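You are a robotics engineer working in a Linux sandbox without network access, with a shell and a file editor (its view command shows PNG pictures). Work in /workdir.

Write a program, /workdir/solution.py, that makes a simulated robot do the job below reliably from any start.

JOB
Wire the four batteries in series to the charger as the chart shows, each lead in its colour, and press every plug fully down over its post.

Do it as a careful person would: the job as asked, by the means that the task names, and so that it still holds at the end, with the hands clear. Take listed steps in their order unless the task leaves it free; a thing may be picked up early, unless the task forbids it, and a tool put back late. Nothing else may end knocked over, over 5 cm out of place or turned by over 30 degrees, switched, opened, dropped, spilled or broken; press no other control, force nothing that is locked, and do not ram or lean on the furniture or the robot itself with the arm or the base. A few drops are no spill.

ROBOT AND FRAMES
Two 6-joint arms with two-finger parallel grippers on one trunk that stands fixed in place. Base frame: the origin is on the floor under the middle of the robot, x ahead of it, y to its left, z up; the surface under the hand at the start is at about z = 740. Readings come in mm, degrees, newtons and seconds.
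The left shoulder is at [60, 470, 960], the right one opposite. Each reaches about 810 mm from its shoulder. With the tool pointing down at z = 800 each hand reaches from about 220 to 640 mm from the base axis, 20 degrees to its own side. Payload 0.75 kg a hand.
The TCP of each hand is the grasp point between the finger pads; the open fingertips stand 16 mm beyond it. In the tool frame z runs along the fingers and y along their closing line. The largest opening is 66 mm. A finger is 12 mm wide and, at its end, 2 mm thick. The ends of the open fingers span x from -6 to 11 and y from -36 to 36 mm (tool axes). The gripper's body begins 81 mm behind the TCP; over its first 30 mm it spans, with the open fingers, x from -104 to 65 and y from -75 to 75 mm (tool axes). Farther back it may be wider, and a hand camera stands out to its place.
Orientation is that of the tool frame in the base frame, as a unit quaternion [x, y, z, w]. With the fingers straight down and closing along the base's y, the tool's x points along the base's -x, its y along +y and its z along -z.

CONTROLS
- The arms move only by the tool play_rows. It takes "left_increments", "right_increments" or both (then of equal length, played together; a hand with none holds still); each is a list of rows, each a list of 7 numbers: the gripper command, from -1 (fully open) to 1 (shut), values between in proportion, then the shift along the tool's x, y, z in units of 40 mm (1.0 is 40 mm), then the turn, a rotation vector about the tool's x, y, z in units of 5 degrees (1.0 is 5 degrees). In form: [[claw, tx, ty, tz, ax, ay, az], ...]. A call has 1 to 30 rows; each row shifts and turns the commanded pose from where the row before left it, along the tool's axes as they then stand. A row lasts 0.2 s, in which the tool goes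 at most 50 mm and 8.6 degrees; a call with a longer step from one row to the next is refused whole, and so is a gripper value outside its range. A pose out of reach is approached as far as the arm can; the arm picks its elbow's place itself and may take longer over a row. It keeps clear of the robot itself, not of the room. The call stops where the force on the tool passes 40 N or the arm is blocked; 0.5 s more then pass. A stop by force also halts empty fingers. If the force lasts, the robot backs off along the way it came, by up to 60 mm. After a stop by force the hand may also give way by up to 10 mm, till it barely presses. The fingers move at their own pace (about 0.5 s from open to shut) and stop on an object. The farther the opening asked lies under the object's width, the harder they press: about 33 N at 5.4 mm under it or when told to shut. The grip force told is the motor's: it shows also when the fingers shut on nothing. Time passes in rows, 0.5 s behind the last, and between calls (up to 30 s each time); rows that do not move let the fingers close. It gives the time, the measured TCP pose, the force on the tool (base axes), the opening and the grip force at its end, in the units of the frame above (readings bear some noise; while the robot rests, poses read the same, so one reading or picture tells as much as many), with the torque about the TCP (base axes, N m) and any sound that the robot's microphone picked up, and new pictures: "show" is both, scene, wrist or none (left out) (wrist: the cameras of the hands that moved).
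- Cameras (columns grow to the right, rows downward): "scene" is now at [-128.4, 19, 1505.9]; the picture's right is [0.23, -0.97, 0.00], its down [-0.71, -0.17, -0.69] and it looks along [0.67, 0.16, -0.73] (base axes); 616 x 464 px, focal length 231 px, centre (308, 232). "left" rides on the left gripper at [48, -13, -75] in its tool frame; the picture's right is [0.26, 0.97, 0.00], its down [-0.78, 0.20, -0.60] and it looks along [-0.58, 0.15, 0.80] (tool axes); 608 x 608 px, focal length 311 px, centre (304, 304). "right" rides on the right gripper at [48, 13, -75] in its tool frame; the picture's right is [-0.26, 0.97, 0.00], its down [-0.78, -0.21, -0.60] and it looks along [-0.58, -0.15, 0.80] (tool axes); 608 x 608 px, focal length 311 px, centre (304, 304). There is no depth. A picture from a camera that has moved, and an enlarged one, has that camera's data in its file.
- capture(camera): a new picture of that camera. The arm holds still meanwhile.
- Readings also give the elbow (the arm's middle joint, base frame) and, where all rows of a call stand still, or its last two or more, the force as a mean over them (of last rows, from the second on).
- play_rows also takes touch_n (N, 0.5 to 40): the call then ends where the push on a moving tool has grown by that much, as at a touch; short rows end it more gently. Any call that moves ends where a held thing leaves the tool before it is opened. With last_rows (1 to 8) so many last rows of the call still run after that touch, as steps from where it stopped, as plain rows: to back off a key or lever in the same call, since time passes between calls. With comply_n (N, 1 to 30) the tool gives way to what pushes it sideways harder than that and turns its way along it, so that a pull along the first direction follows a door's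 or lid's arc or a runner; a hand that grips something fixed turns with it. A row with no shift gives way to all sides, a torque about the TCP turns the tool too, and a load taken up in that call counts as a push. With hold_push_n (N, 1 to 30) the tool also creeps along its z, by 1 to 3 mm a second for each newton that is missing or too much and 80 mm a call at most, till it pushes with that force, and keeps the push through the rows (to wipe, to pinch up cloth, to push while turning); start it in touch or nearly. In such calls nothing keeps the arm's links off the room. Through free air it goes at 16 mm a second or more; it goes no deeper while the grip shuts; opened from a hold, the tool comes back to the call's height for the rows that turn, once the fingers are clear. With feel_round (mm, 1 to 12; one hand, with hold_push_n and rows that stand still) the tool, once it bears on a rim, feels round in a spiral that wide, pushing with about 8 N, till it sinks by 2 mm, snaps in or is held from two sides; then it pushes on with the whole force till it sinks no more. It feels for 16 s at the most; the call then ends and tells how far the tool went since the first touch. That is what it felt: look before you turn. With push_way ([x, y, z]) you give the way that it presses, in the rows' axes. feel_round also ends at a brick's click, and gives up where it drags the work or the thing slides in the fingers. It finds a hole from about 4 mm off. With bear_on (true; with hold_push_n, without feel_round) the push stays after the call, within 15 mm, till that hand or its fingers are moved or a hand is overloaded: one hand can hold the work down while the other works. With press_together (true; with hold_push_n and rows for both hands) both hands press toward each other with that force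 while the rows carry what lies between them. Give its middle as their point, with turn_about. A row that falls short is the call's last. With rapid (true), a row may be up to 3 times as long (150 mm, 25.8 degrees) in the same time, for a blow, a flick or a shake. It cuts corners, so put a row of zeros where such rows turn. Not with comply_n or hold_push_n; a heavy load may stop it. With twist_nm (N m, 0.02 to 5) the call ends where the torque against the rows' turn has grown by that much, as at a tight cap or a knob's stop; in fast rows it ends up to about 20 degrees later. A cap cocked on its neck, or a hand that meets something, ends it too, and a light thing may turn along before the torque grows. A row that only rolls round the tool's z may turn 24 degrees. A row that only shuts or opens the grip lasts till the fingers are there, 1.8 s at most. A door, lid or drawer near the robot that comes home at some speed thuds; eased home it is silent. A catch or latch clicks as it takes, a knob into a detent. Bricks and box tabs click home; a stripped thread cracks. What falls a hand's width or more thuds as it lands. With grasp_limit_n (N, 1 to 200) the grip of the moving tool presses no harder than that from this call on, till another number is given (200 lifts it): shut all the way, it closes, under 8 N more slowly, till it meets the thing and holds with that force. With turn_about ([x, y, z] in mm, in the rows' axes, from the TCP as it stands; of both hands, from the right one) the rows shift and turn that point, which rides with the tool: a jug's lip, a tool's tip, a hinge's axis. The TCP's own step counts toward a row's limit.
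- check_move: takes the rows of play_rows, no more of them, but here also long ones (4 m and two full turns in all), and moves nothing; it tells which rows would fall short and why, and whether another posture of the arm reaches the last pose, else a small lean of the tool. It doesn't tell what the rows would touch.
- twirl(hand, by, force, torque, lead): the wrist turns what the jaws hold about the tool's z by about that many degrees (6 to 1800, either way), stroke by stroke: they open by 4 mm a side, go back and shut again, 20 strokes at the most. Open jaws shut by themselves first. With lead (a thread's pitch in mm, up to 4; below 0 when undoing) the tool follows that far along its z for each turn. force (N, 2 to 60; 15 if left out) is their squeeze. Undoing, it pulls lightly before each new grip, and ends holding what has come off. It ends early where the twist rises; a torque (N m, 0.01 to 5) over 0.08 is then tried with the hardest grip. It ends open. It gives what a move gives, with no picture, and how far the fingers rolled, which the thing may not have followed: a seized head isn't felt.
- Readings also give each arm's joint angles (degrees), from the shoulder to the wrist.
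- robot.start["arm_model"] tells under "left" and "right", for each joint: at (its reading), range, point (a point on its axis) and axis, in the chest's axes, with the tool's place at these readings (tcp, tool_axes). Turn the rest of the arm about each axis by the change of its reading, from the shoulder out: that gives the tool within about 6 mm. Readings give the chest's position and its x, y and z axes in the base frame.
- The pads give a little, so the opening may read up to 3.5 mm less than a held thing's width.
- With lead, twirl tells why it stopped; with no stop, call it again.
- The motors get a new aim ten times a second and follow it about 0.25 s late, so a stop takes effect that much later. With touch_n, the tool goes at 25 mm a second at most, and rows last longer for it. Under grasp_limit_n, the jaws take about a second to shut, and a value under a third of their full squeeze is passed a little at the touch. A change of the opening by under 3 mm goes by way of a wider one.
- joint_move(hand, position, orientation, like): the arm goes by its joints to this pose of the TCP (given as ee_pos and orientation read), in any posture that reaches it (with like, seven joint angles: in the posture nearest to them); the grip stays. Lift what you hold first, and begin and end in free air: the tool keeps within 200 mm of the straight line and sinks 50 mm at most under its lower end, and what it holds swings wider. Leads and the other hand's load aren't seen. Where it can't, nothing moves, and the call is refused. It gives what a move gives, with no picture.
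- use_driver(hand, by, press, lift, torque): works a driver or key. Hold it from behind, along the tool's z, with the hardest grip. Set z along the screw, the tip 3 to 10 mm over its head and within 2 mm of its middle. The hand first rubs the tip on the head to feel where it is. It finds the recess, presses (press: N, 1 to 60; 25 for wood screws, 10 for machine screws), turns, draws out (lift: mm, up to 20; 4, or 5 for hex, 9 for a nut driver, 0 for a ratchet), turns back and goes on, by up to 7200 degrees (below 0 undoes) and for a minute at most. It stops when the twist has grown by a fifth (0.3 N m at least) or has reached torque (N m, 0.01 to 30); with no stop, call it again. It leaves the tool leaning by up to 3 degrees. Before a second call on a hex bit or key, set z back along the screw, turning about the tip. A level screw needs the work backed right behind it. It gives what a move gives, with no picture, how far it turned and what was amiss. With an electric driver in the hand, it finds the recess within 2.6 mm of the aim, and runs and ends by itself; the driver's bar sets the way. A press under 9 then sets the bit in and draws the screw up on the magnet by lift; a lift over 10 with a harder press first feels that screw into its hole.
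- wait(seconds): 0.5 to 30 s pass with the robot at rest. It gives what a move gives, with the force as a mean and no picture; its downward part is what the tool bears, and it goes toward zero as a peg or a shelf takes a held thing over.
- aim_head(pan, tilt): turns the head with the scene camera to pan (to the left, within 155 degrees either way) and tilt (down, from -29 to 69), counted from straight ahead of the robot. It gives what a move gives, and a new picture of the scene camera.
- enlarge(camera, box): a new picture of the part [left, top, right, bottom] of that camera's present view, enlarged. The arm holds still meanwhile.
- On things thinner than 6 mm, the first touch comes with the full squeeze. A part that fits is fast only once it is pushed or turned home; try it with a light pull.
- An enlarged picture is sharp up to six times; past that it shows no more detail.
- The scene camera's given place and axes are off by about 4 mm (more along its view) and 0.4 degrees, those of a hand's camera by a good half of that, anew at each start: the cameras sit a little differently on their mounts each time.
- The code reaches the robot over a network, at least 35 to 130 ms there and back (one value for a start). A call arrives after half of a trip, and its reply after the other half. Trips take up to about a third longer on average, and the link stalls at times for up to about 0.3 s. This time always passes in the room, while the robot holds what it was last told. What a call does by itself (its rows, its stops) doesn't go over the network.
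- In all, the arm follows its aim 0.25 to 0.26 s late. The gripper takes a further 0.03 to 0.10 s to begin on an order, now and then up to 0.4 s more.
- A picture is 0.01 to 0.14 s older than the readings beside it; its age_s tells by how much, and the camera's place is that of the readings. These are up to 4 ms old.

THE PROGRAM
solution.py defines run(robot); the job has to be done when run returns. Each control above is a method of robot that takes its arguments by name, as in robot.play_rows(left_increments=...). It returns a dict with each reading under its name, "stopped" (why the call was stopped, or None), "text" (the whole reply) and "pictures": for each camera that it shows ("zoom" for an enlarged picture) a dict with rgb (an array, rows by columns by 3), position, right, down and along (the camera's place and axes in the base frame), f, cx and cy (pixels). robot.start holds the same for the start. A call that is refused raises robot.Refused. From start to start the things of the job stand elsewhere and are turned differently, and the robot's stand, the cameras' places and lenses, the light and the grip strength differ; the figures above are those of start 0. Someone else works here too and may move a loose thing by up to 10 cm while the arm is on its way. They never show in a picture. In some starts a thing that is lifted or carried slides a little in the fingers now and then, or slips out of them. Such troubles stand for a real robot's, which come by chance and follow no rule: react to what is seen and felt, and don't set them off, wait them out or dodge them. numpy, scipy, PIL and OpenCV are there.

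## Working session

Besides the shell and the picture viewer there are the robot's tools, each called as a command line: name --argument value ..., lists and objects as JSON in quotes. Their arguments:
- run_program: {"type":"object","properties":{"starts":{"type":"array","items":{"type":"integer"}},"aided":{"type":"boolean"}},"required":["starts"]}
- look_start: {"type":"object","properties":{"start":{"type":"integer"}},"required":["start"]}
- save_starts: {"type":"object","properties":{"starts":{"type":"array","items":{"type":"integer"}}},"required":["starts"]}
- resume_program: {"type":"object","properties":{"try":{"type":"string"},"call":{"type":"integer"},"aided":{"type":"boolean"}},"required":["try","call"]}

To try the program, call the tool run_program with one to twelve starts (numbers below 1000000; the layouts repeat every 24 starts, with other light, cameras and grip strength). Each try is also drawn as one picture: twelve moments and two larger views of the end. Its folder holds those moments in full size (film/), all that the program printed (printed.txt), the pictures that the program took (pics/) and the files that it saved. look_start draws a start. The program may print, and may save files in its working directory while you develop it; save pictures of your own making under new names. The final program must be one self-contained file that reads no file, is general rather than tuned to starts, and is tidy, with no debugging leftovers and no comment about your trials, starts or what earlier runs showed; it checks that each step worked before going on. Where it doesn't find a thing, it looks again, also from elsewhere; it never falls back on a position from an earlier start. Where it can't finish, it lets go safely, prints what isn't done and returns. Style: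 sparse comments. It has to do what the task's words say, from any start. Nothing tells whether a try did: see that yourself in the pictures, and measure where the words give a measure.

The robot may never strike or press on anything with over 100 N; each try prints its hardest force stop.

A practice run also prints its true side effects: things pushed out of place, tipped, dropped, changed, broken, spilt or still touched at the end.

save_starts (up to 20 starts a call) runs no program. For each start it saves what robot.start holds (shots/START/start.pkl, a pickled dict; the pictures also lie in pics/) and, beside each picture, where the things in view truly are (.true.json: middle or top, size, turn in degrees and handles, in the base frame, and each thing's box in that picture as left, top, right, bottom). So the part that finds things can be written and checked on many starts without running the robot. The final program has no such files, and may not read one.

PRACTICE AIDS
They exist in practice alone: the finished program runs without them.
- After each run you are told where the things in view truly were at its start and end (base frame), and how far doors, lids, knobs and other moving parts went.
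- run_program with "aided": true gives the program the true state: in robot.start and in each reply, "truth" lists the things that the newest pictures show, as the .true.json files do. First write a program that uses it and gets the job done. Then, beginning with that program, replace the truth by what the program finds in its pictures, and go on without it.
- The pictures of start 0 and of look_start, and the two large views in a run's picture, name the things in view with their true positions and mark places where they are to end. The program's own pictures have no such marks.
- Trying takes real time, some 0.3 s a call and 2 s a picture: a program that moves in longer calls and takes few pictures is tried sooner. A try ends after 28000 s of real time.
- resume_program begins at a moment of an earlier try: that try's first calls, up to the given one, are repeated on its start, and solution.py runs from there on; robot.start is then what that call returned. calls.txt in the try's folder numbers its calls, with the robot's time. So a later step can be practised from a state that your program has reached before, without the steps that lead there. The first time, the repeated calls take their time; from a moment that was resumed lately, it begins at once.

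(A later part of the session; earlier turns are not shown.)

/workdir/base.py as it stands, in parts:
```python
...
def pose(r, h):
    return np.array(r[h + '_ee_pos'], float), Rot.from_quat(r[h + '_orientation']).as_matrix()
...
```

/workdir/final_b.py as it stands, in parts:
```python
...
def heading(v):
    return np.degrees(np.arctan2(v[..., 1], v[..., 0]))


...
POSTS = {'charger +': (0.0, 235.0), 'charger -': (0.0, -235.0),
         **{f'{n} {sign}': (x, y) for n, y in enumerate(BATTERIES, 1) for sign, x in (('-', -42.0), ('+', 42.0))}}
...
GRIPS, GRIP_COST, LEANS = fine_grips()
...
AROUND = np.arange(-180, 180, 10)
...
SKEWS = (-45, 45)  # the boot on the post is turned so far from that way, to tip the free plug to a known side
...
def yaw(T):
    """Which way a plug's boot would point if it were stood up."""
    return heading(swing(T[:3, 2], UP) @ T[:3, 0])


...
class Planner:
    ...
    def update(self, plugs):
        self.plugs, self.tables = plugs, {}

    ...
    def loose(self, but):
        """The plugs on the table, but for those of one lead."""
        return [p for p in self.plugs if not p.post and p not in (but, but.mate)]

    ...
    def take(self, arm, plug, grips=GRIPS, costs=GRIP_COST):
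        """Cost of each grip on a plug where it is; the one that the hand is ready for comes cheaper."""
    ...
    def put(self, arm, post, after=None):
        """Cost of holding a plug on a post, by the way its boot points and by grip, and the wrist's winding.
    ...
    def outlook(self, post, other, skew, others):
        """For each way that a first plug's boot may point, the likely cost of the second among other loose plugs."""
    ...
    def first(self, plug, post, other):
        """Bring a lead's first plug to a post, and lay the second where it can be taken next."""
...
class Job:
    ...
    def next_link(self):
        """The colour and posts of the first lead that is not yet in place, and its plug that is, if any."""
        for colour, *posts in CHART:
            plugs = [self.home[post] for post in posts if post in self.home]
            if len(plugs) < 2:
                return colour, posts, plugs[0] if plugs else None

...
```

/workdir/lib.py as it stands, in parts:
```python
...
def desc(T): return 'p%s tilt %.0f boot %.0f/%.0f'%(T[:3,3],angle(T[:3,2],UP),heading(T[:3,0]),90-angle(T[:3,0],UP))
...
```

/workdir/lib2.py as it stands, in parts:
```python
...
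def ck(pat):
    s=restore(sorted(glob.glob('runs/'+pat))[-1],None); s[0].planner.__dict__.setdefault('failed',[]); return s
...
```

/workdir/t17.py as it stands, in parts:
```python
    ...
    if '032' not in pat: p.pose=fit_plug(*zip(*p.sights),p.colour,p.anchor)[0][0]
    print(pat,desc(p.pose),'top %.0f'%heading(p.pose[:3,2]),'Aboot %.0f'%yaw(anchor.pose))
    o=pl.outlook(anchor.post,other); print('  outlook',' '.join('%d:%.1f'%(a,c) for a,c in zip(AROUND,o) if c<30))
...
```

```bash
cd /workdir; cat t52.py; cat lib2.py; cat brief.sh; sh brief.sh 053_start1008 | cut -c1-220 | head -80; ls runs/053_start1008 | head -80
```

```text
exec(open('lib2.py').read())
def log(*a): pass
def show(tag,p): print(tag,p.arm.side[0],p.plug.colour,p.plug.at.round(),'->',p.post or p.goal[:3,3].round(),'boot %.0f'%yaw(p.goal),'' if p.landing is None else 'lay %.0f'%heading(p.landing-p.goal[:3,3]),'cost %.1f'%p.cost,p.caught,flush=True)
for r in '043_start24 043_start27 043_start293 043_start41 043_start67 048_start71 052_start1001 038_start101 038_start113'.split():
    job=ck(r+'/ck_0006_plan.pkl')[0]; job.shaken=0; pair_up(job.bench,job.plugs); job.planner.update(job.plugs)
    show(r,job.choose())
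import glob,sys,os
os.chdir('/workdir')
exec(''.join(open(f).read() for f in 'vis.py dev.py model.py see.py kin.py arm.py plan.py job.py'.split()))
from mont import mont
def ck(pat):
    s=restore(sorted(glob.glob('runs/'+pat))[-1],None); s[0].planner.__dict__.setdefault('failed',[]); return s
def crop(view,T,size=220,R=38):
    x,y=view.project(T[:3,3]); r=R*view.scale(T[:3,3]); k=size/(2*r)
    M=np.array([[k,0,size/2-k*x],[0,k,size/2-k*y]])
    im=cv2.warpAffine(np.clip(view.rgb[:,:,::-1]**0.75*175,0,255).astype(np.uint8),M,(size,size),flags=cv2.INTER_CUBIC)
    f=lambda P:(view.project(apply(T,P))@M[:,:2].T+M[:,2]).astype(np.int32)
    cv2.polylines(im,[f(lathe([(11,15)]))],True,(255,0,0),1)
    cv2.polylines(im,[f(lathe([(11,-15)]))],True,(0,160,0),1)
    cv2.polylines(im,[f([[11,0,-3],[21,0,-3]])],False,(255,0,255),2)
    return im
grep " survey\|PLAN\|RETRY\|CAUGHT\|second\|FREE\|IMPASS\|search" runs/$1/log.txt | sed 's/  */ /g;s/\[ /[/g;s/ \]/]/g' | sed -E 's/(grip az [-0-9]+ tilt [-0-9]+).*/\1/; s/\]0\.[0-9]+\//]/g; s/\.[0-9]? / /g; s/share.*//' | cut -c1-190
 6 survey r[397 367]4~0 r[417 148]3~0 y[344 31]2~0 y[395 -117]2~0 y[322 -259]2~0 y[372 249]2~0 y[395 103]2~0 y[394 -51]2~0 b[316 -104]2~0 b[400 -306]3~0.8
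 6 CAUGHT yellow [393 -51 755.4] yellow [3 1.7] 2
 6 PLAN right black p[315 -104 755.3] tilt 2 boot -68/1 -> 4 - boot -80 lay -125 cost 4 grip az 180 tilt 30
 37 survey r[397 367]4~0 r[417 148]3~0 y[344 31]1~0 y[322 -259]2~0 y[395 -117]2~0 y[372 249]2~0 y[395 103]3~0 y[393 -51]3~0 b[435 -296]90~0.9
 37 FREE 4 - D 158 az -116 p[434 -295 751.] tilt 90 boot 25/35 top rel 51 
 37 PLAN right black p[434 -295 751.] tilt 90 boot 25/35 -> charger - boot 170 cost 5 grip az -120 tilt 50
 71 survey r[397 367]4~0 r[417 148]3~0 y[344 31]1~0 y[322 -259]2~0 y[395 -117]2~0 y[395 103]3~0 y[372 249]2~0 y[393 -51]3~0.9
 71 CAUGHT yellow [393 -51 755.5] yellow [4 -1.3] 0
 71 PLAN right yellow p[393 -51 755.5] tilt 3 boot -108/-0 -> [345 -150 756.] boot -90 lay -90 cost 4 grip az 90 tilt 30
 90 survey r[397 367]4~0 r[417 148]3~0 y[344 31]1~0 y[346 -148]10~0 y[372 249]2~0 y[410 86]90~0 y[417 -127]90~0 y[320 -367]90~0.9
 90 PLAN right yellow p[346 -148 756.7] tilt 10 boot -91/7 -> 3 - boot -100 lay -145 cost 5 grip az -160 tilt 30
 123 survey r[397 367]4~0 r[417 148]3~0 y[344 31]1~0 y[372 249]2~0 y[417 -127]90~0 y[410 86]90~0 y[390 -168]90~1.0
 123 FREE 3 - D 159 az -136 p[389 -168 751.] tilt 90 boot -24/-4 top rel 23 
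 123 PLAN right yellow p[389 -168 751.] tilt 90 boot -24/-4 -> 4 + boot -170 cost 5 grip az -90 tilt 50
 156 survey r[397 367]4~0 r[417 148]3~0 y[344 31]1~0 y[372 249]2~0 y[417 -127]90~0 y[410 86]90~0.9
 156 PLAN left yellow p[372 249 755.4] tilt 2 boot -95/-1 -> 2 - boot -110 lay -155 cost 13 grip az 10 tilt 35
 189 survey r[397 367]4~0 r[417 148]3~0 y[410 85]90~0 y[417 -127]90~0 y[367 -58]90~1.0
 189 FREE 2 - D 167 az -145 p[366 -57 751.] tilt 90 boot -30/20 top rel 25 
 189 second 16 stand 17.6
 189 PLAN right yellow p[366 -57 751.] tilt 90 boot -30/20 -> [372 -74 759.1] boot 60 cost 17 grip az -120 tilt 65
 207 survey r[397 367]4~0 r[417 148]3~0 y[366 -70]2~1 y[410 85]90~0 y[417 -127]90~0.9
 207 FREE 2 - D 175 az -142 p[365 -69 755.5] tilt 2 boot 45/2 top rel -24 
 207 PLAN right yellow p[365 -69 755.5] tilt 2 boot 45/2 -> 3 + boot 160 cost 3 grip az -100 tilt 35
 243 survey r[397 367]3~0 r[417 148]3~0 y[417 -127]90~0 y[410 86]90~0.9
 243 PLAN left yellow p[410 85 751.] tilt 90 boot -87/-3 -> [345 50 752.] boot 90 lay 90 cost 12 grip az -90 tilt 75
 247 RETRY the fingers missed the yellow plug
 253 survey r[397 367]4~0 r[417 148]3~0 y[417 -126]90~0 y[410 88]90~0.9
 253 PLAN left yellow p[409 87 751.] tilt 90 boot -90/-0 -> [345 100 752.] boot 90 lay 90 cost 13 grip az 90 tilt -75
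 270 survey r[397 367]4~0 r[417 148]3~0 y[346 100]90~0 y[351 319]90~0.9
 270 PLAN left yellow p[350 318 751.] tilt 90 boot -92/-12 -> [345 200 752.] boot -90 lay -90 cost 11 grip az -170 tilt 0
 287 survey r[397 367]4~0 r[417 148]3~0 y[345 200]90~0 y[351 -19]90~0.9
 287 PLAN left yellow p[345 199 751.] tilt 90 boot -89/1 -> [345 250 759.4] boot -86 lay -90 cost 10 grip az 90 tilt -50
 303 survey r[397 367]4~0 r[417 148]3~0 y[330 243]90~0 y[326 37]90~0.9
 303 PLAN right yellow p[326 36 751.] tilt 90 boot 85/5 -> [395 50 758.9] boot -90 lay -90 cost 11 grip az -90 tilt -60
 320 survey r[397 367]4~0 r[417 148]3~0 y[404 -163]90~0 y[406 43]90~0.9
 320 PLAN left yellow p[406 42 751.] tilt 90 boot -87/7 -> [345 100 752.] boot 90 lay 90 cost 13 grip az 90 tilt -75
 325 RETRY the fingers missed the yellow plug
 332 survey r[397 367]4~0 r[417 148]3~0 y[404 -163]90~0 y[407 45]90~0.9
 332 PLAN left yellow p[406 45 751.] tilt 90 boot -86/6 -> [345 0 752.] boot 90 lay 90 cost 13 grip az -0 tilt 0
 349 survey r[397 367]4~0 r[417 148]3~0 y[346 -1]90~0 y[350 211]90~0.9
 349 PLAN right yellow p[346 -0 751.] tilt 90 boot 97/23 -> [370 100 758.9] boot -90 lay -90 cost 10 grip az -70 tilt -50
 366 survey r[397 367]4~0 r[417 148]3~0 y[376 94]90~0 y[387 -113]90~0.9
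 366 PLAN left yellow p[376 94 751.] tilt 90 boot -85/15 -> [345 0 752.] boot 90 lay 90 cost 12 grip az -160 tilt 0
 383 survey r[397 367]4~0 r[417 148]3~0 y[345 3]90~0 y[349 213]90~0.9
 383 PLAN right yellow p[345 3 751.] tilt 90 boot 97/23 -> [370 100 758.9] boot -90 lay -90 cost 10 grip az -70 tilt -50
 400 survey r[397 367]4~0 r[417 148]3~0 y[382 93]90~0 y[390 -111]90~0.9
 400 PLAN left yellow p[381 92 751.] tilt 90 boot -86/36 -> [345 0 752.] boot 90 lay 90 cost 12 grip az -160 tilt 0
 417 survey r[397 367]4~0 r[417 148]3~0 y[346 1]90~0 y[351 211]90~0.9
 417 PLAN right yellow p[346 1 751.] tilt 90 boot 98/18 -> [395 50 758.9] boot -90 lay -90 cost 10 grip az -75 tilt -60
 434 survey r[397 367]4~0 r[417 148]3~0 y[410 48]90~0 y[407 -159]90~0.9
 434 PLAN left yellow p[409 47 751.] tilt 90 boot -85/35 -> [345 0 752.] boot 90 lay 90 cost 13 grip az 180 tilt 0
 451 survey r[397 367]4~0 r[417 148]3~0 y[346 7]90~0 y[351 215]90~0.9
 451 PLAN right yellow p[346 6 751.] tilt 90 boot 99/9 -> [395 50 758.9] boot -90 lay -90 cost 11 grip az -75 tilt -60
 468 survey r[397 367]4~0 r[417 148]3~0 y[406 46]90~0 y[411 -160]90~0.9
 468 PLAN left yellow p[405 45 751.] tilt 90 boot -85/35 -> [345 0 752.] boot 90 lay 90 cost 12 grip az 180 tilt 0
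 486 survey r[397 367]4~0 r[417 148]3~0 y[346 2]90~0 y[353 215]90~0.7
 486 PLAN right yellow p[345 2 751.] tilt 90 boot 96/4 -> [395 50 758.9] boot -90 lay -90 cost 11 grip az -90 tilt -60
 503 survey r[397 367]4~0 r[417 148]3~0 y[404 43]90~0 y[405 -162]90~0.9
 503 PLAN left yellow p[403 43 751.] tilt 90 boot -85/15 -> [345 0 752.] boot 90 lay 90 cost 12 grip az -0 tilt 0
 521 survey r[397 367]3~0 r[417 148]3~0 y[354 213]90~0 y[347 -1]90~0.9
 521 PLAN right yellow p[346 -1 751.] tilt 90 boot 97/3 -> [395 50 758.9] boot -90 lay -90 cost 11 grip az -90 tilt -60
 539 survey r[397 367]4~0 r[417 148]3~0 y[405 46]90~0 y[409 -163]90~0.9
 539 PLAN left yellow p[405 46 751.] tilt 90 boot -86/16 -> [345 0 752.] boot 90 lay 90 cost 13 grip az -0 tilt 0
 556 survey r[397 367]4~0 r[417 148]3~0 y[362 211]90~0 y[348 -2]90~0.9
 556 PLAN left yellow p[361 210 751.] tilt 90 boot -115/15 -> 1 - boot 130 lay 85 cost 20 grip az -110 tilt 60
 594 survey r[397 367]4~0 r[417 148]3~0 y[493 282]90~1.0
 594 FREE 1 - D 151 az 94 p[492 282 751.] tilt 90 boot -153/36 top rel 22 
 594 PLAN left yellow p[492 282 751.] tilt 90 boot -153/36 -> 2 + boot 120 cost 6 grip az -130 tilt 50
 630 survey r[397 367]4~0 r[417 148]3~0.9
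 630 PLAN left red p[397 366 755.7] tilt 4 boot -81/-1 -> charger + boot -180 lay -135 cost 6 grip az 160 tilt 25
 665 RETRY the red plug does not go onto charger +
 674 survey r[431 192]90~0 r[417 380]90~0.9
 674 PLAN left red p[417 380 751.] tilt 90 boot -23/13 -> charger + boot -180 lay -135 cost 10 grip az 100 tilt 50
 719 survey r[424 115]90~1.0
 719 FREE charger + D 164 az -138 p[424 115 751.] tilt 90 boot 82/72 top rel -49 
 719 PLAN left red p[424 115 751.] tilt 90 boot 82/72 -> 1 + boot -160 cost 4 grip az 160 tilt 50
 751 survey
calls.txt
ck_0006_plan.pkl
ck_0014_mount.pkl
ck_0032_step.pkl
ck_0037_plan.pkl
ck_0044_mount.pkl
ck_0067_step.pkl
ck_0071_plan.pkl
ck_0086_step.pkl
ck_0090_plan.pkl
ck_0098_mount.pkl
ck_0119_step.pkl
ck_0123_plan.pkl
ck_0130_mount.pkl
ck_0151_step.pkl
ck_0156_plan.pkl
ck_0163_mount.pkl
ck_0185_step.pkl
ck_0189_plan.pkl
ck_0202_step.pkl
ck_0207_plan.pkl
ck_0215_mount.pkl
ck_0239_step.pkl
ck_0243_plan.pkl
ck_0250_step.pkl
ck_0253_plan.pkl
ck_0266_step.pkl
ck_0270_plan.pkl
ck_0282_step.pkl
ck_0287_plan.pkl
ck_0299_step.pkl
ck_0303_plan.pkl
ck_0315_step.pkl
ck_0320_plan.pkl
ck_0329_step.pkl
ck_0332_plan.pkl
ck_0344_step.pkl
ck_0349_plan.pkl
ck_0361_step.pkl
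ck_0366_plan.pkl
ck_0379_step.pkl
ck_0383_plan.pkl
ck_0395_step.pkl
ck_0400_plan.pkl
ck_0413_step.pkl
ck_0417_plan.pkl
ck_0429_step.pkl
ck_0434_plan.pkl
ck_0447_step.pkl
ck_0451_plan.pkl
ck_0463_step.pkl
ck_0468_plan.pkl
ck_0481_step.pkl
ck_0486_plan.pkl
ck_0498_step.pkl
ck_0503_plan.pkl
ck_0516_step.pkl
ck_0521_plan.pkl
ck_0534_step.pkl
ck_0539_plan.pkl
ck_0551_step.pkl
ck_0556_plan.pkl
ck_0567_mount.pkl
ck_0590_step.pkl
ck_0594_plan.pkl
ck_0602_mount.pkl
ck_0626_step.pkl
ck_0630_plan.pkl
ck_0638_mount.pkl
ck_0671_step.pkl
ck_0674_plan.pkl
ck_0682_mount.pkl
ck_0715_step.pkl
ck_0719_plan.pkl
ck_0727_mount.pkl
ck_0747_step.pkl
film
film.png
log.txt
pics
```

```bash
cd /workdir; sh brief.sh 053_start1011 | cut -c1-220 | head -80
```

```text
 6 survey r[520 375]5~0 r[423 179]2~0 y[376 97]2~0 y[311 158]2~0 y[389 -239]3~0 y[322 -62]1~0 y[414 -119]3~0 y[398 -20]2~0 b[409 -164]3~0 b[390 -383]3~0.7
 6 CAUGHT yellow [397 -20 755.4] yellow [6 -2.] 0
 6 PLAN right yellow p[397 -20 755.4] tilt 2 boot -87/0 -> [445 -250 756.] boot -70 lay -70 cost 12 grip az 60 tilt 30
 25 survey r[520 375]4~0 r[423 179]2~0 y[311 158]2~0 y[378 98]2~0 y[426 -115]3~0 y[322 -62]2~0 y[498 -458]90~0 y[428 -255]90~0 b[409 -164]3~0 b[390 -383]3~0.8
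 25 PLAN right black p[389 -382 755.6] tilt 3 boot 82/-1 -> 4 - boot -110 lay -155 cost 9 grip az 180 tilt 30
 58 survey r[520 375]4~0 r[423 179]2~0 y[311 158]2~0 y[378 98]2~0 y[426 -115]3~0 y[322 -62]2~0 y[498 -458]90~0 y[428 -255]90~0 b[389 -235]90~0.9
 58 FREE 4 - D 153 az -145 p[389 -234 751.] tilt 90 boot -9/-11 top rel 46 
 58 second inf stand inf
 58 PLAN right black p[514 -147 850.] tilt 0 boot -112/0 -> 4 - boot -130 lay -85 cost 12 grip az 180 tilt 30
 93 survey r[520 375]4~0 r[423 179]2~0 y[311 158]2~0 y[378 98]2~0 y[426 -115]3~0 y[322 -62]2~0 y[498 -458]90~0 y[427 -254]90~0 b[495 -297]90~0.9
 93 FREE 4 - D 151 az -97 p[495 -296 751.] tilt 90 boot 128/2 top rel -45 
 93 second 15 stand 28.7
 93 PLAN right black p[495 -296 751.] tilt 90 boot 128/2 -> charger - boot -120 cost 15 grip az 90 tilt 55
 123 survey r[520 375]4~0 r[423 179]2~0 y[311 158]2~0 y[378 98]2~0 y[426 -115]3~0 y[322 -62]2~0 y[498 -459]90~0 y[427 -254]90~0.9
 123 PLAN right yellow p[378 98 755.4] tilt 2 boot -78/0 -> 3 - boot -100 lay -145 cost 6 grip az 170 tilt 35
 161 survey r[520 375]4~0 r[423 179]2~0 y[311 158]2~0 y[322 -62]2~0 y[498 -458]90~0 y[427 -254]90~0 y[407 -175]90~1.0
 161 FREE 3 - D 163 az -131 p[407 -175 751.] tilt 90 boot 171/89 top rel 40 
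 161 PLAN right yellow p[407 -175 751.] tilt 90 boot 171/89 -> 4 + boot -180 cost 2 grip az 180 tilt 50
 195 survey r[520 375]4~0 r[423 179]2~0 y[311 158]2~0 y[322 -62]2~0 y[427 -254]90~0 y[499 -459]90~0.9
 195 PLAN left yellow p[311 157 755.3] tilt 2 boot -85/-0 -> 2 - boot -100 lay -145 cost 9 grip az -0 tilt 40
 225 survey r[520 375]4~0 r[423 179]2~0 y[391 -65]90~1 y[427 -254]90~0 y[499 -459]90~0.9
 225 FREE 2 - D 163 az -139 p[391 -65 751.] tilt 90 boot -10/10 top rel 38 
 225 PLAN right yellow p[391 -65 751.] tilt 90 boot -10/10 -> 3 + boot -180 cost 5 grip az -100 tilt 50
 263 survey r[423 179]2~0 r[520 375]4~0 y[498 -458]90~0 y[427 -254]90~0.9
 263 IMPASSABLE right 1 - 18.1
 263 IMPASSABLE right 1 - 20.1
 263 IMPASSABLE right 1 - 22.1
 263 PLAN right yellow p[498 -458 751.] tilt 90 boot 96/-6 -> [345 -50 752.] boot 90 lay 90 cost 11 grip az -50 tilt 0
 282 survey r[520 375]4~0 r[423 179]2~0 y[348 -51]90~0 y[358 166]90~0.9
 282 PLAN left yellow p[358 166 751.] tilt 90 boot -109/-19 -> 1 - boot 90 lay 135 cost 22 grip az -70 tilt 65
 301 survey r[520 375]4~0 r[423 179]2~0 y[427 13]90~0 y[369 213]90~0.9
 301 PLAN left yellow p[368 213 751.] tilt 90 boot -79/19 -> [345 0 752.] boot 90 lay 90 cost 12 grip az -170 tilt 0
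 318 survey r[520 375]4~0 r[423 179]2~0 y[346 0]90~0 y[350 213]90~0.9
 318 PLAN left yellow p[349 212 751.] tilt 90 boot -109/11 -> [420 0 758.9] boot 110 lay 110 cost 10 grip az -105 tilt 75
 335 survey r[520 375]5~0 r[423 179]2~0 y[431 14]90~0 y[374 207]90~0.9
 335 PLAN left yellow p[373 207 751.] tilt 90 boot -71/21 -> [345 0 752.] boot 90 lay 90 cost 12 grip az -160 tilt 0
 353 survey r[520 375]4~0 r[423 179]2~0 y[344 -5]90~0 y[351 203]90~0.9
 353 PLAN left yellow p[351 202 751.] tilt 90 boot -99/19 -> [420 0 756.] boot 110 lay 110 cost 9 grip az 70 tilt -45
 370 survey r[520 375]5~0 r[423 179]2~0 y[369 201]90~0 y[423 9]90~0.9
 370 PLAN left yellow p[369 200 751.] tilt 90 boot -77/27 -> [345 0 752.] boot 90 lay 90 cost 12 grip az -160 tilt 0
 388 survey r[520 375]4~0 r[423 179]2~0 y[347 0]90~0 y[349 205]90~0.9
 388 PLAN left yellow p[348 205 751.] tilt 90 boot -99/21 -> [420 0 756.] boot 110 lay 110 cost 9 grip az 70 tilt -45
 405 survey r[520 375]5~0 r[423 179]2~0 y[415 7]2~0 y[369 206]90~0.9
 405 PLAN left yellow p[415 7 755.4] tilt 2 boot 130/1 -> 1 - boot -170 lay -125 cost 6 grip az 150 tilt 30
 437 survey r[520 375]4~0 r[423 179]2~0 y[407 49]90~0.9
 437 FREE 1 - D 138 az -140 p[407 48 751.] tilt 90 boot 86/54 top rel -44 
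 437 PLAN left yellow p[407 48 751.] tilt 90 boot 86/54 -> 2 + boot -160 cost 5 grip az 140 tilt 50
 472 survey r[520 375]4~0 r[423 179]2~0.9
 472 PLAN left red p[519 375 755.8] tilt 4 boot -113/-3 -> charger + boot -180 lay -135 cost 7 grip az 150 tilt 25
 509 survey r[429 149]90~0.9
 509 FREE charger + D 150 az -147 p[428 149 751.] tilt 90 boot 85/-5 top rel -38 
 509 PLAN left red p[428 149 751.] tilt 90 boot 85/-5 -> 1 + boot -170 cost 5 grip az 80 tilt 50
 549 survey
```

```bash
cd /workdir; cat model.py; cat kin.py; cat arm.py
```

```text
# ---------------------------------------------------------------- the things

TABLE = 740.0
EDGE = 280.0  # x of the table's front edge
TOP = 93.0  # battery lids above the table
SEAT = TOP + 17  # middle of a plug that is home
SPAN = 220.0  # a stretched lead, from plug to plug

# The rack's frame: origin on the table under its middle, x to the rear, y to the left.
BATTERIES = (142.5, 47.5, -47.5, -142.5)
POSTS = {'charger +': (0.0, 235.0), 'charger -': (0.0, -235.0),
         **{f'{n} {sign}': (x, y) for n, y in enumerate(BATTERIES, 1) for sign, x in (('-', -42.0), ('+', 42.0))}}

# The chart, from right to left so that no lead arches over a post still to be used; nearer post first.
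CHART = [('black', '4 -', 'charger -'), ('yellow', '3 -', '4 +'), ('yellow', '2 -', '3 +'),
         ('yellow', '1 -', '2 +'), ('red', 'charger +', '1 +')]
OTHER_END = {post: other for _, *posts in CHART for post, other in (posts, posts[::-1])}

# Boxes round the batteries, their bar, the charger's posts, the charger, the tray, the plate and the table.
BLOCKS = np.array([[-56, 56, -177, 177, 0, TOP], [-10, 10, -205, 205, 0, TOP + 5], [-23, 23, 214, 256, 0, TOP],
                   [-23, 23, -256, -214, 0, TOP], [110, 260, -125, 125, 0, 85], [-66, 66, -190, 190, 0, 19],
                   [-72, 72, -276, 276, 0, 4], [-900, 900, -900, 900, -90, 0]])


def rack_parts():
    """Convex parts of the rack, each with its colour and the colour around it."""
    post = lathe([(4.96, 2), (4.96, 13.9), (4.35, 15.3), (2.9, 15.95)], 24)
    collar = lathe([(12.4, 0), (12.4, 1.95)])
    marks = (box(-40.5, -35.8, -28.4, -18.8, 0, 0), box(37.8, 48, -24.9, -22.5, 0, 0),
             box(41.7, 44.1, -28.9, -18.6, 0, 0), box(-55.4, -55.4, -17.1, 17.1, -62.4, -27.9),
             box(-9.2, 8.4, -34, 34, 2.9, 3.6))
    parts = [(post + [x, y, TOP], 'grey', None) for x, y in POSTS.values()]
    for y in BATTERIES:
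        lid = np.array([0, y, TOP])
        parts += [(collar + lid + [-42, 0, 0], 'black', 'green'), (collar + lid + [42, 0, 0], 'red', 'green'),
                  (bevelled(55.5, 34.35, -25, 0, 1.8) + lid, 'green', None)]
        parts += [(mark + lid, 'grey', 'green') for mark in marks]
    for colour, y in (('red', 235), ('black', -235)):
        parts.append((bevelled(22.2, 20.1, 4, TOP - 0.3, 4) + [0, y, 0], colour, None))
    return parts + [(box(-22.5, -22.5, -244, -226, TOP - 30.1, TOP - 21.5), 'grey', 'black')]


RACK = rack_parts()

# A plug's frame: origin in its middle, z to its top, x along the boot where the cable leaves it.
PLUG = lathe([(10.4, -15), (11, -14.2), (11, 13.2), (10.5, 14.5), (9.2, 15)])
BOOT = lathe([(4.7, 9), (3.0, 20.5)], 16)[:, [2, 0, 1]] - [0, 0, 3]

FINGER = np.array([[x, y, 15.67] for x in (-4.8, 5.16) for y in (0.05, 1.64)]
                  + [[x, y, -32] for x in (-21.19, 15.28) for y in (4.41, 20.81)])
FINGER_ROOT = np.array([[x, y, z] for x, z in ((-28, -50), (22, -48), (20, -62), (-20, -62)) for y in (5.5, 32)])


def fingers(width, shape=FINGER):
    return [(shape + [0, width / 2, 0]) * [1, side, 1] for side in (1, -1)]


def plug_parts(colour):
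    return [(PLUG, colour, None), (BOOT, colour, None)]


def resting_height(plug):
    return TABLE + 15 * abs(plug[2, 2]) + 11 * norm(plug[:2, 2])


# ---------------------------------------------------------------- the arms

STIFFNESS = np.array([1.3, 4.1, 4.1, 0.65, 1.5, 0.5])  # N m for a degree
TRUNK = (149, 811)  # x and z of the trunk's upper front edge, which the robot keeps these spheres away from
HAND_BALLS = np.array([[x, y * side, z, r] for side in (1, -1) for x, y, z, r in
                       ((0, 35, -11, 50), (0, 27, -80, 78), (-100, 17, -113, 38), (0, 0, -171, 69))])


class Chain:
    """Waist, shoulder, elbow and a ball wrist; angles in degrees."""

    def __init__(self, model, chest):
        points = np.array(model['point'], float)
        self.shoulder = apply(chest, points[1])
        self.upper = norm(points[3] - points[1])
        self.fore = norm(points[5] - points[3])
        self.hand = norm(np.array(model['tcp']) - points[5])

    def forward(self, q):
        upper = Rot.from_euler('ZY', q[:2], degrees=True).as_matrix()
        fore = Rot.from_euler('ZY', [q[0], q[1] + q[2]], degrees=True).as_matrix()
        R = fore @ Rot.from_euler('ZYZ', q[3:], degrees=True).as_matrix()
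        return frame(R, self.shoulder + self.upper * upper[:, 2] + self.fore * fore[:, 2] + self.hand * R[:, 2])

    def solve(self, T):
        w = T[..., :3, 3] - self.hand * T[..., :3, 2] - self.shoulder
        waist = np.arctan2(w[..., 1], w[..., 0])
        d = norm(w)
        elbow = np.arccos(np.clip((d * d - self.upper ** 2 - self.fore ** 2) / (2 * self.upper * self.fore), -1, 1))
        bend = np.arctan2(self.fore * np.sin(elbow), self.upper + self.fore * np.cos(elbow))
        shoulder = np.arccos(w[..., 2] / d) - bend
        back = Rot.from_euler('ZY', np.stack([waist, shoulder + elbow], -1).reshape(-1, 2)).inv().as_matrix()
        M = back.reshape(T[..., :3, :3].shape) @ T[..., :3, :3]
        wrist = [np.arctan2(M[..., 1, 2], M[..., 0, 2]), np.arccos(np.clip(M[..., 2, 2], -1, 1)),
                 np.arctan2(M[..., 2, 1], -M[..., 2, 0])]
        return np.degrees(np.stack([waist, shoulder, elbow, *wrist], -1))

    def give(self, q):
        """Degrees that each joint yields for a newton that the fingertips press down with."""
        heights = np.array([apply(self.forward(q + d), (0, 0, 12))[2] for d in np.eye(7, 6) * 0.1])
        return (heights[6] - heights[:6]) / np.radians(100) / STIFFNESS

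    def margin(self, T, offsets):
        """Degrees left to the nearest joint limit, or the like for a stretched arm or a hand near the trunk."""
        q = self.solve(T) - offsets
        spare = self.upper + self.fore - norm(T[..., :3, 3] - self.hand * T[..., :3, 2] - self.shoulder)
        left = np.minimum(q - [-110, -60, 4, -120, 14, -171], [110, 80, 155, 120, 122, 171] - q)
        left = np.maximum(left, left / [1, 1, 1, 12, 3, 1])  # two of these limits only keep off the straight wrist
        balls = HAND_BALLS[:, :3] @ np.swapaxes(T[..., ::2, :3], -1, -2) + T[..., None, ::2, 3]
        clear = (norm(np.maximum(balls - TRUNK, 0)) - HAND_BALLS[:, 3]).min(-1)
        return np.minimum(np.minimum(left.min(-1), (spare - 8) / 2.5), (clear - 14) / 2)


OPEN, OPEN_CLAW, NARROW_CLAW = 46.0, -0.4, -0.05


class Retry(Exception):
    """A step did not work out: let go, look again and plan anew."""


def hovering(hands, height):
    """Hand poses drawn back, half upward and half along the fingers."""
    moved = hands.copy()
    moved[..., :3, 3] += height * unit(UP - hands[..., :3, 2])
    return moved


def straight(start, goals, step):
    path = [start]
    for goal in goals:
        shift, turn = gap(path[-1], goal)
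        n = int(max(shift / step, turn / 6.5)) + 1
        path += [between(path[-1], goal, (i + 1) / n) for i in range(n)]


class Arm:
    """One arm. Goals are poses of its fingers in the world as the head camera sees it."""

    def __init__(self, robot, side):
        self.robot, self.side, self.reply = robot, side, robot.start
        chest = frame(np.array(self.reply['chest axes']).T, self.reply['chest position'])
        self.chain = Chain(self.reply['arm_model'][side], chest)
        outward = 1 if side == 'left' else -1
        self.rest = frame(ori(), (380, 560 * outward, 1010))
        self.lookout = frame(ori(), (310, 200 * outward, 1010))
        self.command = self.reading
        self.claw, self.lost = -1.0, False
        # Offsets of the six joints, of the arm's foot and of the hand's camera; learnt from seeing the rack.
        self.error, self.doubt = np.zeros(12), np.diag([1, 0.4, 0.5, 3.5, 1, 1.5, 5, 5, 3, 1.5, 1.5, 1.5]) ** 2
        self.learnt_at = None
        self.local = np.eye(4)  # what the last look adds to that
        self.tips = frame(p=(2.8, 0, 0.9))  # the fingers as the hand's camera sees them, in the tool's frame
        self.camera = inv(self.reading) @ View(self.reply['pictures'][side]).T
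        # How far each joint trails its command when falling and when rising; learnt on the way.
        self.lag = np.array([[-0.15, -1.3, -0.35, -0.3, -0.4, -0.1], [0.15, 0.4, 0.5, 0.3, 0.2, 0.1]])
        self.free_lag = None  # the same before a cable began to pull
        self.push = 0.0  # the downward force that the command is set for
        self.held = None  # the pose of a plug in the fingers
        self.trail = []  # the way that it has been carried
        self.find_fingers(self.reply['pictures'][side])
        self.first_view = self.view(self.reply['pictures'][side])

    @property
    def reading(self):
        R = Rot.from_quat(self.reply[self.side + '_orientation']).as_matrix()
        return frame(R, self.reply[self.side + '_ee_pos'])

    @property
    def hand(self):
        return self.true(self.reading) @ self.tips

    @property
    def width(self):
        return self.reply[self.side + '_width']

    @property
    def holding(self):
        return self.held is not None and self.width > 12

    @property
    def force(self):
        return np.array(self.reply[self.side + '_ft_force'])

    def modelled(self, q, error):
        return frame(p=error[6:9]) @ self.chain.forward(q + error[:6]) @ frame(p=error[9:])

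    def true(self, reading):
        return self.local @ self.modelled(self.chain.solve(reading), self.error)

    def flange(self, hands):
        return frame(p=-self.error[6:9]) @ inv(self.local) @ hands @ inv(frame(p=self.error[9:]) @ self.tips)

    def joints(self, hands):
        return self.chain.solve(self.flange(hands)) - self.error[:6]

    def margin(self, hands):
        return self.chain.margin(self.flange(hands), self.error[:6])

    def learn(self, reading, seen):
        """Take in where the tool truly was at a reading, unless that is beyond belief."""
        def miss(error):
            T = self.modelled(q, error)
            turn = Rot.from_matrix(seen[:3, :3] @ T[:3, :3].T).as_rotvec(degrees=True)
            return np.append(seen[:3, 3] - T[:3, 3], turn)

        q = self.chain.solve(reading)
        off = miss(self.error)
        H = np.column_stack([off - miss(self.error + d) for d in np.eye(12)])
        surprise = np.linalg.inv(H @ self.doubt @ H.T + np.diag([2, 2, 2, 0.6, 0.6, 0.6]) ** 2)
        log('   CAL', self.side, q.round(), off, '%.0f' % (off @ surprise @ off), self.error)
        if off @ surprise @ off > 120:
            return False
        if self.learnt_at is None or abs(q - self.learnt_at).max() > 8:
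            gain = self.doubt @ H.T @ surprise
            self.error, self.doubt, self.learnt_at = self.error + gain @ off, self.doubt - gain @ H @ self.doubt, q
        self.local = seen @ inv(self.modelled(q, self.error))
        return True

    def shift(self, d):
        self.local = shifted(self.local, d)

    def winding(self, hands):
        """How far the hand is turned about the vertical, whole turns of the joints counted."""
        q = self.joints(hands)
        rough = q[..., 0] - q[..., 5]
        return rough + wrap(heading(hands[..., :3, 1]) - 90 - rough)

    def play(self, poses, look=False, rapid=False):
        rows, last = [], self.command
        for T in poses:
            shift, turn = gap(last, T)
            n = 1 if rapid else int(max(shift / 45, turn / 8)) + 1
            for S in [between(last, T, (i + 1) / n) for i in range(n)]:
                D = inv(last) @ S
                row = [self.claw, *D[:3, 3] / 40, *Rot.from_matrix(D[:3, :3]).as_rotvec(degrees=True) / 5]
                rows.append([float(x) for x in row])
                last = S
        self.command = last
        for i in range(0, len(rows), 30):
            extra = {'show': 'wrist'} if look and i + 30 >= len(rows) else {'rapid': True} if rapid else {}
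            self.reply = self.robot.play_rows(**{self.side + '_increments': rows[i:i + 30]}, **extra)
            if self.reply['stopped'] or 'out of reach' in self.reply['text']:
                self.command, self.push, self.lost = self.reading, 0.0, True
                raise Retry(f"the {self.side} arm stopped: {self.reply['stopped'] or 'out of reach'}")
        if self.held is not None and self.width < 12:
            raise Retry('the plug slipped out of the fingers')

    def can_follow(self, path):
        margins = self.margin(path)
        if margins.min() < 0: log('   margin', margins.min(), self.joints(path)[margins.argmin()].round(), '%d/%d' % (margins.argmin(), len(path)))
        return margins.min() > min(margins[0], 0) - 2.5 and abs(np.diff(self.joints(path), axis=0)).max() < 90

    def move(self, *goals, step=20.0, push=0.0, look=False):
        """Straight lines through the goals, with each joint led by as much as friction and push hold it back."""
        path = straight(self.hand, goals, step)
        if not self.can_follow(path):
            raise Retry(f'the {self.side} arm cannot go that way')
        joints = self.joints(path)
        small = len(goals) == 1 and gap(path[0], path[-1])[0] < 8
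        mark = joints[0]
        give = self.chain.give(joints[-1])
        lead = self.chain.solve(self.command) - mark - give * self.push
        poses, run = [], np.zeros(6)
        for q, force in zip(joints[1:], np.linspace(self.push, push, len(joints))[1:]):
            d = q - mark
            want = np.where(d > 0, self.lag[1], self.lag[0])
            if small and not (push or self.push):
                want = np.where(d > 0, np.maximum(want, lead), np.minimum(want, lead))
            lead = lead + (want - lead) * ramp(abs(d), 0.03, 0.15)
            run = np.where(abs(d) > 0.1, np.where(d * run > 0, run + d, d), run)
            mark = np.where(abs(d) > 0.1, q, mark)
            poses.append(self.chain.forward(q + lead + give * force))
        if self.held is not None:
            self.trail += goals
        pushed, self.push = push or self.push, push
        self.play(poses + poses[-1:], look)
        if pushed or self.lost:
            return
        now = self.chain.solve(self.reading)
        for j in np.nonzero((abs(run) > 2) | (abs(run) > 0.3) & ((now - joints[0]) * run > 0.1))[0]:
            way = int(run[j] > 0)
            self.lag[way, j] += 0.5 * np.clip(q[j] + lead[j] - now[j] - self.lag[way, j], -1, 1)
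        if gap(self.hand, path[-1])[0] > 12: log('   TRAILS', self.hand[:3, 3] - path[-1][:3, 3], self.force)

    def shake(self):
        if self.margin(shifted(self.hand, 60 * UP)) > 1:
            self.play([shifted(self.command, 60 * UP), self.command] * 4, rapid=True)

    def sink(self, R, point, target, forces, enough=-np.inf):
        """Bring a point of the hand straight down to a target, pushing with each force in turn."""
        for force in forces:
            height = apply(self.hand, point)[2] - target[2]
            if height < enough:
                break
            force = min(force, self.push + 0.7 * max(36 - norm(self.force), 0))  # short of the robot's force stop
            self.move(frame(R, target + UP * max(height - 3, 0) - R @ point), step=2, push=force)
            log('   sink', force, apply(self.hand, point) - target, self.force)

    def resume(self):
        """After a stop the robot aims at a pose that is not known: give it a known one."""
        if self.lost:
            T = self.reading
            self.reply = self.robot.joint_move(hand=self.side, position=T[:3, 3].tolist(),
                                               orientation=Rot.from_matrix(T[:3, :3]).as_quat().tolist(),
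                                               like=self.reply[self.side + '_joint angles'])
            self.command, self.lost = T, False

    def sweep(self, start, goal, track=None):
        """Poses along a track from start to goal, with the wrist turning evenly so that it meets no limit."""
        def posed(q):
            return self.local @ self.modelled(q, self.error) @ self.tips

        q0, q1 = self.joints(start), self.joints(goal)
        n = int(max(abs(q1 - q0).max() / 6, gap(start, goal)[0] / 35)) + 2
        free, stiff = [0, 1, 2, 4], np.diag([0.05, 0.05, 0.3, 0.6])
        poses = []
        for t in np.arange(1, n) / n:
            target = track(t) if track else between(start, goal, t)[:3, 3]
            even = q0 + (q1 - q0) * t
            q = even.copy()
            for _ in range(3):
                here = posed(q)[:3, 3]
                J = np.column_stack([posed(q + d)[:3, 3] - here for d in np.eye(6)[free]])
                q[free] += np.linalg.solve(J.T @ J + stiff, J.T @ (target - here) - stiff @ (q - even)[free])
                q[[2, 4]] = np.clip(q[[2, 4]], np.minimum(even[[2, 4]], (28, 22)), np.maximum(even[[2, 4]], (150, 117)))
            poses.append(self.within_reach(posed(q)))
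        return poses + [goal]

    def within_reach(self, T):
        """T, drawn toward the shoulder or away from the trunk as far as need be."""
        if self.margin(T) > 1:
            return T
        ways = unit([(self.chain.shoulder - T[:3, 3]) * [1, 1, 0], UP, (1, 0, 0)])
        tries = np.array([shifted(T, way * d) for d in range(0, 200, 8) for way in ways])
        return tries[np.argmax(self.margin(tries) > 1)]

    def travel(self, goal, look=False):
        """Up, across above everything on the bench, and down to the goal."""
        shift, turn = gap(self.hand, goal)
        if shift < 45 and turn < 25:
            return self.move(goal, look=look)
        self.local = np.eye(4)
        start, end = (self.within_reach(shifted(T, UP * max(TABLE + 215 - T[2, 3], 0))) for T in (self.hand, goal))
        self.move(start, *self.sweep(start, end), goal, goal, step=40, look=look)

    def park(self):
        if gap(self.hand, self.rest)[0] > 50:
            self.travel(self.rest)

    def grip(self, claw, look=False):
        self.claw = claw
        self.play([self.command] * 4, look)

    def let_go(self, claw=OPEN_CLAW):
        self.held = None
        if self.free_lag is not None:
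            self.lag, self.free_lag = self.free_lag, None
        if self.push:
            self.move(self.hand)
        self.grip(claw)

    def put_back(self):
        """Take a held plug back by the way it came."""
        if self.holding:
            self.held = None
            high = [T for T in self.trail if T[2, 3] > TABLE + SEAT + 25]
            self.move(shifted(self.hand, UP * 25), *high[::-1], *self.trail[1::-1])

    def withdraw(self):
        if gap(self.hand, self.rest)[0] > 50:
            self.let_go()
            self.move(self.within_reach(hovering(self.hand, 40)), step=10)

    def view(self, picture):
        view = View(picture)
        view.reading = self.reading
        view.T = self.true(self.reading) @ self.camera
        shapes = fingers(self.width) + fingers(self.width, np.vstack([FINGER[4:], FINGER_ROOT]))
        view.hidden = view.mask(*(apply(self.hand, P) for P in shapes), grow=2)
        return view

    def look(self):
        """The hand camera's view, from the last move if that took a picture."""
        if self.side not in (self.reply.get('pictures') or ()):
            self.play([self.command], look=True)
        return self.view(self.reply['pictures'][self.side])

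    def find_fingers(self, picture):
        view = View(picture)
        view.T = self.camera
        parts = [(P, 'black', None) for P in fingers(self.width)]
        (tips,), score = fit([view], parts, [self.tips], (3, 0.2), (12, 8, 5, 3, 2), view.eye,
                             [align(view, parts, self.tips, 35)])
        log('   tips', self.side, tips[:3, 3], score)
        if score[0, 0] > 0.3 * score[0, 1]:
            self.tips = tips

    def find_rack(self, view, rack, span, pivot=(0, 0, TOP)):
        """Correct the arm's idea of the world by where the rack is seen."""
        start = align(view, RACK, rack, span) if span else rack
        (seen,), ((hits, n),) = fit([view], RACK, [rack], (10, 2.5), (14, 10, 8, 5, 3, 2, 2), pivot, [start])
        score = hits.round(), n  #dev
        log('   rack', self.side, apply(seen, pivot) - apply(rack, pivot), Rot.from_matrix(seen[:3, :3] @ rack[:3, :3].T).as_rotvec(degrees=True), score)
        camera = rack @ inv(seen) @ view.T
        as_expected = norm(apply(seen, pivot) - apply(rack, pivot)) < 1.5
        enough = min(60, (10 if as_expected else 25) + 0.25 * n)
        if hits < enough or not self.learn(view.reading, camera @ inv(self.camera)):
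            return False
        view.T = camera
        return True
```

```bash
cd /workdir; cat > t53.py <<'EOF'
exec(open('lib2.py').read())
def log(*a): pass
import time
for r in sys.argv[1:]:
    job=ck(r)[0]; pl=job.planner; pl.update(job.plugs)
    colour,posts,anchor=job.next_link()
    print(r,colour,posts,pl.rack[:3,3].round(),'%.0f'%heading(pl.rack[:3,0]), 'stood',pl.stood)
    ends=[p for p in job.plugs if p.colour==colour and not p.post]
    for post,other in (posts,posts[::-1]):
        print(' post',post,POSTS[post],pl.post(post).round())
        for arm in job.arms:
            c=pl.put(arm,post)[0]
            print('  put',arm.side,dict(zip(AROUND[::2],(c+GRIP_COST).min(1)[::2].round())))
        for skew in SKEWS:
            print('  outlook',skew,{int(a):round(float(o)) for a,o in zip(AROUND,pl.outlook(post,other,skew,pl.loose(ends[0]))) if o<99})
        for p in ends:
            t=time.time(); plan=pl.first(p,post,other)
            print('   ',desc(p.pose),'top %.0f'%heading(p.pose[:3,2]),'cost %.1f'%plan.cost,plan.arm.side,'boot %.0f'%yaw(plan.goal),'takes',[round(float(pl.take(a,p).min()),1) for a in job.arms],'%.1fs'%(time.time()-t))
EOF
python3 t53.py 053_start1008/ck_0243_plan.pkl 053_start1008/ck_0349_plan.pkl 053_start1008/ck_0366_plan.pkl 2>&1 | sed 's/np.int64//g; s/np.float64//g' | cut -c1-400
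```

```text
053_start1008/ck_0243_plan.pkl yellow ['1 -', '2 +'] [546. -11. 740.] -0 stood 0
 post 1 - (-42.0, 142.5) [504. 132. 850.]
  put left {(-180): (0.0), (-160): (0.0), (-140): (0.0), (-120): (0.0), (-100): (0.0), (-80): (0.0), (-60): (0.0), (-40): (0.0), (-20): (0.0), (0): (0.0), (20): (0.0), (40): (0.0), (60): (0.0), (80): (0.0), (100): (0.0), (120): (0.0), (140): (0.0), (160): (0.0)}
  put right {(-180): (5.0), (-160): (4.0), (-140): (3.0), (-120): (3.0), (-100): (3.0), (-80): (5.0), (-60): (5.0), (-40): (5.0), (-20): (5.0), (0): (5.0), (20): (4.0), (40): (3.0), (60): (3.0), (80): (3.0), (100): (5.0), (120): (5.0), (140): (5.0), (160): (5.0)}
  outlook -45 {-180: 6, -170: 5, -160: 7, -150: 11, 60: 10, 70: 10, 80: 14, 90: 15, 100: 15, 110: 15, 120: 15, 130: 15, 140: 15, 150: 15, 160: 14, 170: 12}
  outlook 45 {-180: 10, -170: 13, -160: 14, -150: 13, -140: 11, -130: 9, -120: 9, -110: 10, -100: 11, -90: 12, -80: 15, 130: 10, 140: 12, 150: 15, 160: 15, 170: 12}
    p[ 417.3 -127.2  751. ] tilt 90 boot 87/23 top -3 cost inf left boot -180 takes [inf, inf] 0.2s
    p[410.4  85.7 751. ] tilt 90 boot -87/-3 top 3 cost inf left boot -180 takes [inf, inf] 0.0s
 post 2 + (42.0, 47.5) [588.  37. 850.]
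  put left {(-180): (0.0), (-160): (1.0), (-140): (3.0), (-120): (3.0), (-100): (1.0), (-80): (0.0), (-60): (0.0), (-40): (0.0), (-20): (0.0), (0): (0.0), (20): (1.0), (40): (3.0), (60): (3.0), (80): (1.0), (100): (0.0), (120): (0.0), (140): (0.0), (160): (0.0)}
  put right {(-180): (5.0), (-160): (5.0), (-140): (5.0), (-120): (7.0), (-100): (6.0), (-80): (6.0), (-60): (6.0), (-40): (6.0), (-20): (6.0), (0): (5.0), (20): (5.0), (40): (5.0), (60): (7.0), (80): (6.0), (100): (6.0), (120): (6.0), (140): (6.0), (160): (6.0)}
  outlook -45 {120: 14, 130: 14, 140: 12, 150: 9, 160: 9}
  outlook 45 {-160: 10, -150: 10, -140: 12, -130: 14, -120: 15}
    p[ 417.3 -127.2  751. ] tilt 90 boot 87/23 top -3 cost inf left boot -180 takes [inf, inf] 0.2s
    p[410.4  85.7 751. ] tilt 90 boot -87/-3 top 3 cost inf left boot -180 takes [inf, inf] 0.0s
053_start1008/ck_0349_plan.pkl yellow ['1 -', '2 +'] [546. -11. 740.] -0 stood 5
 post 1 - (-42.0, 142.5) [504. 132. 850.]
  put left {(-180): (0.0), (-160): (0.0), (-140): (0.0), (-120): (0.0), (-100): (0.0), (-80): (0.0), (-60): (0.0), (-40): (0.0), (-20): (0.0), (0): (0.0), (20): (0.0), (40): (0.0), (60): (0.0), (80): (0.0), (100): (0.0), (120): (0.0), (140): (0.0), (160): (0.0)}
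  put right {(-180): (5.0), (-160): (4.0), (-140): (3.0), (-120): (3.0), (-100): (3.0), (-80): (5.0), (-60): (5.0), (-40): (5.0), (-20): (5.0), (0): (5.0), (20): (4.0), (40): (3.0), (60): (3.0), (80): (3.0), (100): (5.0), (120): (5.0), (140): (5.0), (160): (5.0)}
  outlook -45 {-180: 6, -170: 5, -160: 7, -150: 11, 60: 10, 70: 10, 80: 14, 90: 15, 100: 15, 110: 15, 120: 15, 130: 15, 140: 15, 150: 15, 160: 14, 170: 12}
  outlook 45 {-180: 10, -170: 13, -160: 14, -150: 13, -140: 11, -130: 9, -120: 9, -110: 10, -100: 11, -90: 12, -80: 15, 130: 10, 140: 12, 150: 15, 160: 15, 170: 12}
    p[346.2  -0.8 751. ] tilt 90 boot 97/23 top -173 cost inf left boot -180 takes [7.7, 7.7] 0.2s
    p[350.  211.5 751. ] tilt 90 boot -102/18 top 168 cost inf left boot -180 takes [8.3, inf] 0.0s
 post 2 + (42.0, 47.5) [588.  37. 850.]
  put left {(-180): (0.0), (-160): (1.0), (-140): (3.0), (-120): (3.0), (-100): (1.0), (-80): (0.0), (-60): (0.0), (-40): (0.0), (-20): (0.0), (0): (0.0), (20): (1.0), (40): (3.0), (60): (3.0), (80): (1.0), (100): (0.0), (120): (0.0), (140): (0.0), (160): (0.0)}
  put right {(-180): (5.0), (-160): (5.0), (-140): (5.0), (-120): (7.0), (-100): (6.0), (-80): (6.0), (-60): (6.0), (-40): (6.0), (-20): (6.0), (0): (5.0), (20): (5.0), (40): (5.0), (60): (7.0), (80): (6.0), (100): (6.0), (120): (6.0), (140): (6.0), (160): (6.0)}
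  outlook -45 {120: 14, 130: 14, 140: 12, 150: 9, 160: 9}
  outlook 45 {-160: 10, -150: 10, -140: 12, -130: 14, -120: 15}
    p[346.2  -0.8 751. ] tilt 90 boot 97/23 top -173 cost inf left boot -180 takes [7.7, 7.7] 0.2s
    p[350.  211.5 751. ] tilt 90 boot -102/18 top 168 cost inf left boot -180 takes [8.3, inf] 0.0s
053_start1008/ck_0366_plan.pkl yellow ['1 -', '2 +'] [546. -11. 740.] -0 stood 6
 post 1 - (-42.0, 142.5) [504. 132. 850.]
  put left {(-180): (0.0), (-160): (0.0), (-140): (0.0), (-120): (0.0), (-100): (0.0), (-80): (0.0), (-60): (0.0), (-40): (0.0), (-20): (0.0), (0): (0.0), (20): (0.0), (40): (0.0), (60): (0.0), (80): (0.0), (100): (0.0), (120): (0.0), (140): (0.0), (160): (0.0)}
  put right {(-180): (5.0), (-160): (4.0), (-140): (3.0), (-120): (3.0), (-100): (3.0), (-80): (5.0), (-60): (5.0), (-40): (5.0), (-20): (5.0), (0): (5.0), (20): (4.0), (40): (3.0), (60): (3.0), (80): (3.0), (100): (5.0), (120): (5.0), (140): (5.0), (160): (5.0)}
  outlook -45 {-180: 6, -170: 5, -160: 7, -150: 11, 60: 10, 70: 10, 80: 14, 90: 15, 100: 15, 110: 15, 120: 15, 130: 15, 140: 15, 150: 15, 160: 14, 170: 12}
  outlook 45 {-180: 10, -170: 13, -160: 14, -150: 13, -140: 11, -130: 9, -120: 9, -110: 10, -100: 11, -90: 12, -80: 15, 130: 10, 140: 12, 150: 15, 160: 15, 170: 12}
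    p[376.1  94.4 751. ] tilt 90 boot -85/15 top 5 cost inf left boot -180 takes [inf, inf] 0.2s
    p[ 386.8 -113.3  751. ] tilt 90 boot 84/26 top -6 cost inf left boot -180 takes [inf, inf] 0.0s
 post 2 + (42.0, 47.5) [588.  37. 850.]
  put left {(-180): (0.0), (-160): (1.0), (-140): (3.0), (-120): (3.0), (-100): (1.0), (-80): (0.0), (-60): (0.0), (-40): (0.0), (-20): (0.0), (0): (0.0), (20): (1.0), (40): (3.0), (60): (3.0), (80): (1.0), (100): (0.0), (120): (0.0), (140): (0.0), (160): (0.0)}
  put right {(-180): (5.0), (-160): (5.0), (-140): (5.0), (-120): (7.0), (-100): (6.0), (-80): (6.0), (-60): (6.0), (-40): (6.0), (-20): (6.0), (0): (5.0), (20): (5.0), (40): (5.0), (60): (7.0), (80): (6.0), (100): (6.0), (120): (6.0), (140): (6.0), (160): (6.0)}
  outlook -45 {120: 14, 130: 14, 140: 12, 150: 9, 160: 9}
  outlook 45 {-160: 10, -150: 10, -140: 12, -130: 14, -120: 15}
    p[376.1  94.4 751. ] tilt 90 boot -85/15 top 5 cost inf left boot -180 takes [inf, inf] 0.2s
    p[ 386.8 -113.3  751. ] tilt 90 boot 84/26 top -6 cost inf left boot -180 takes [inf, inf] 0.0s
```

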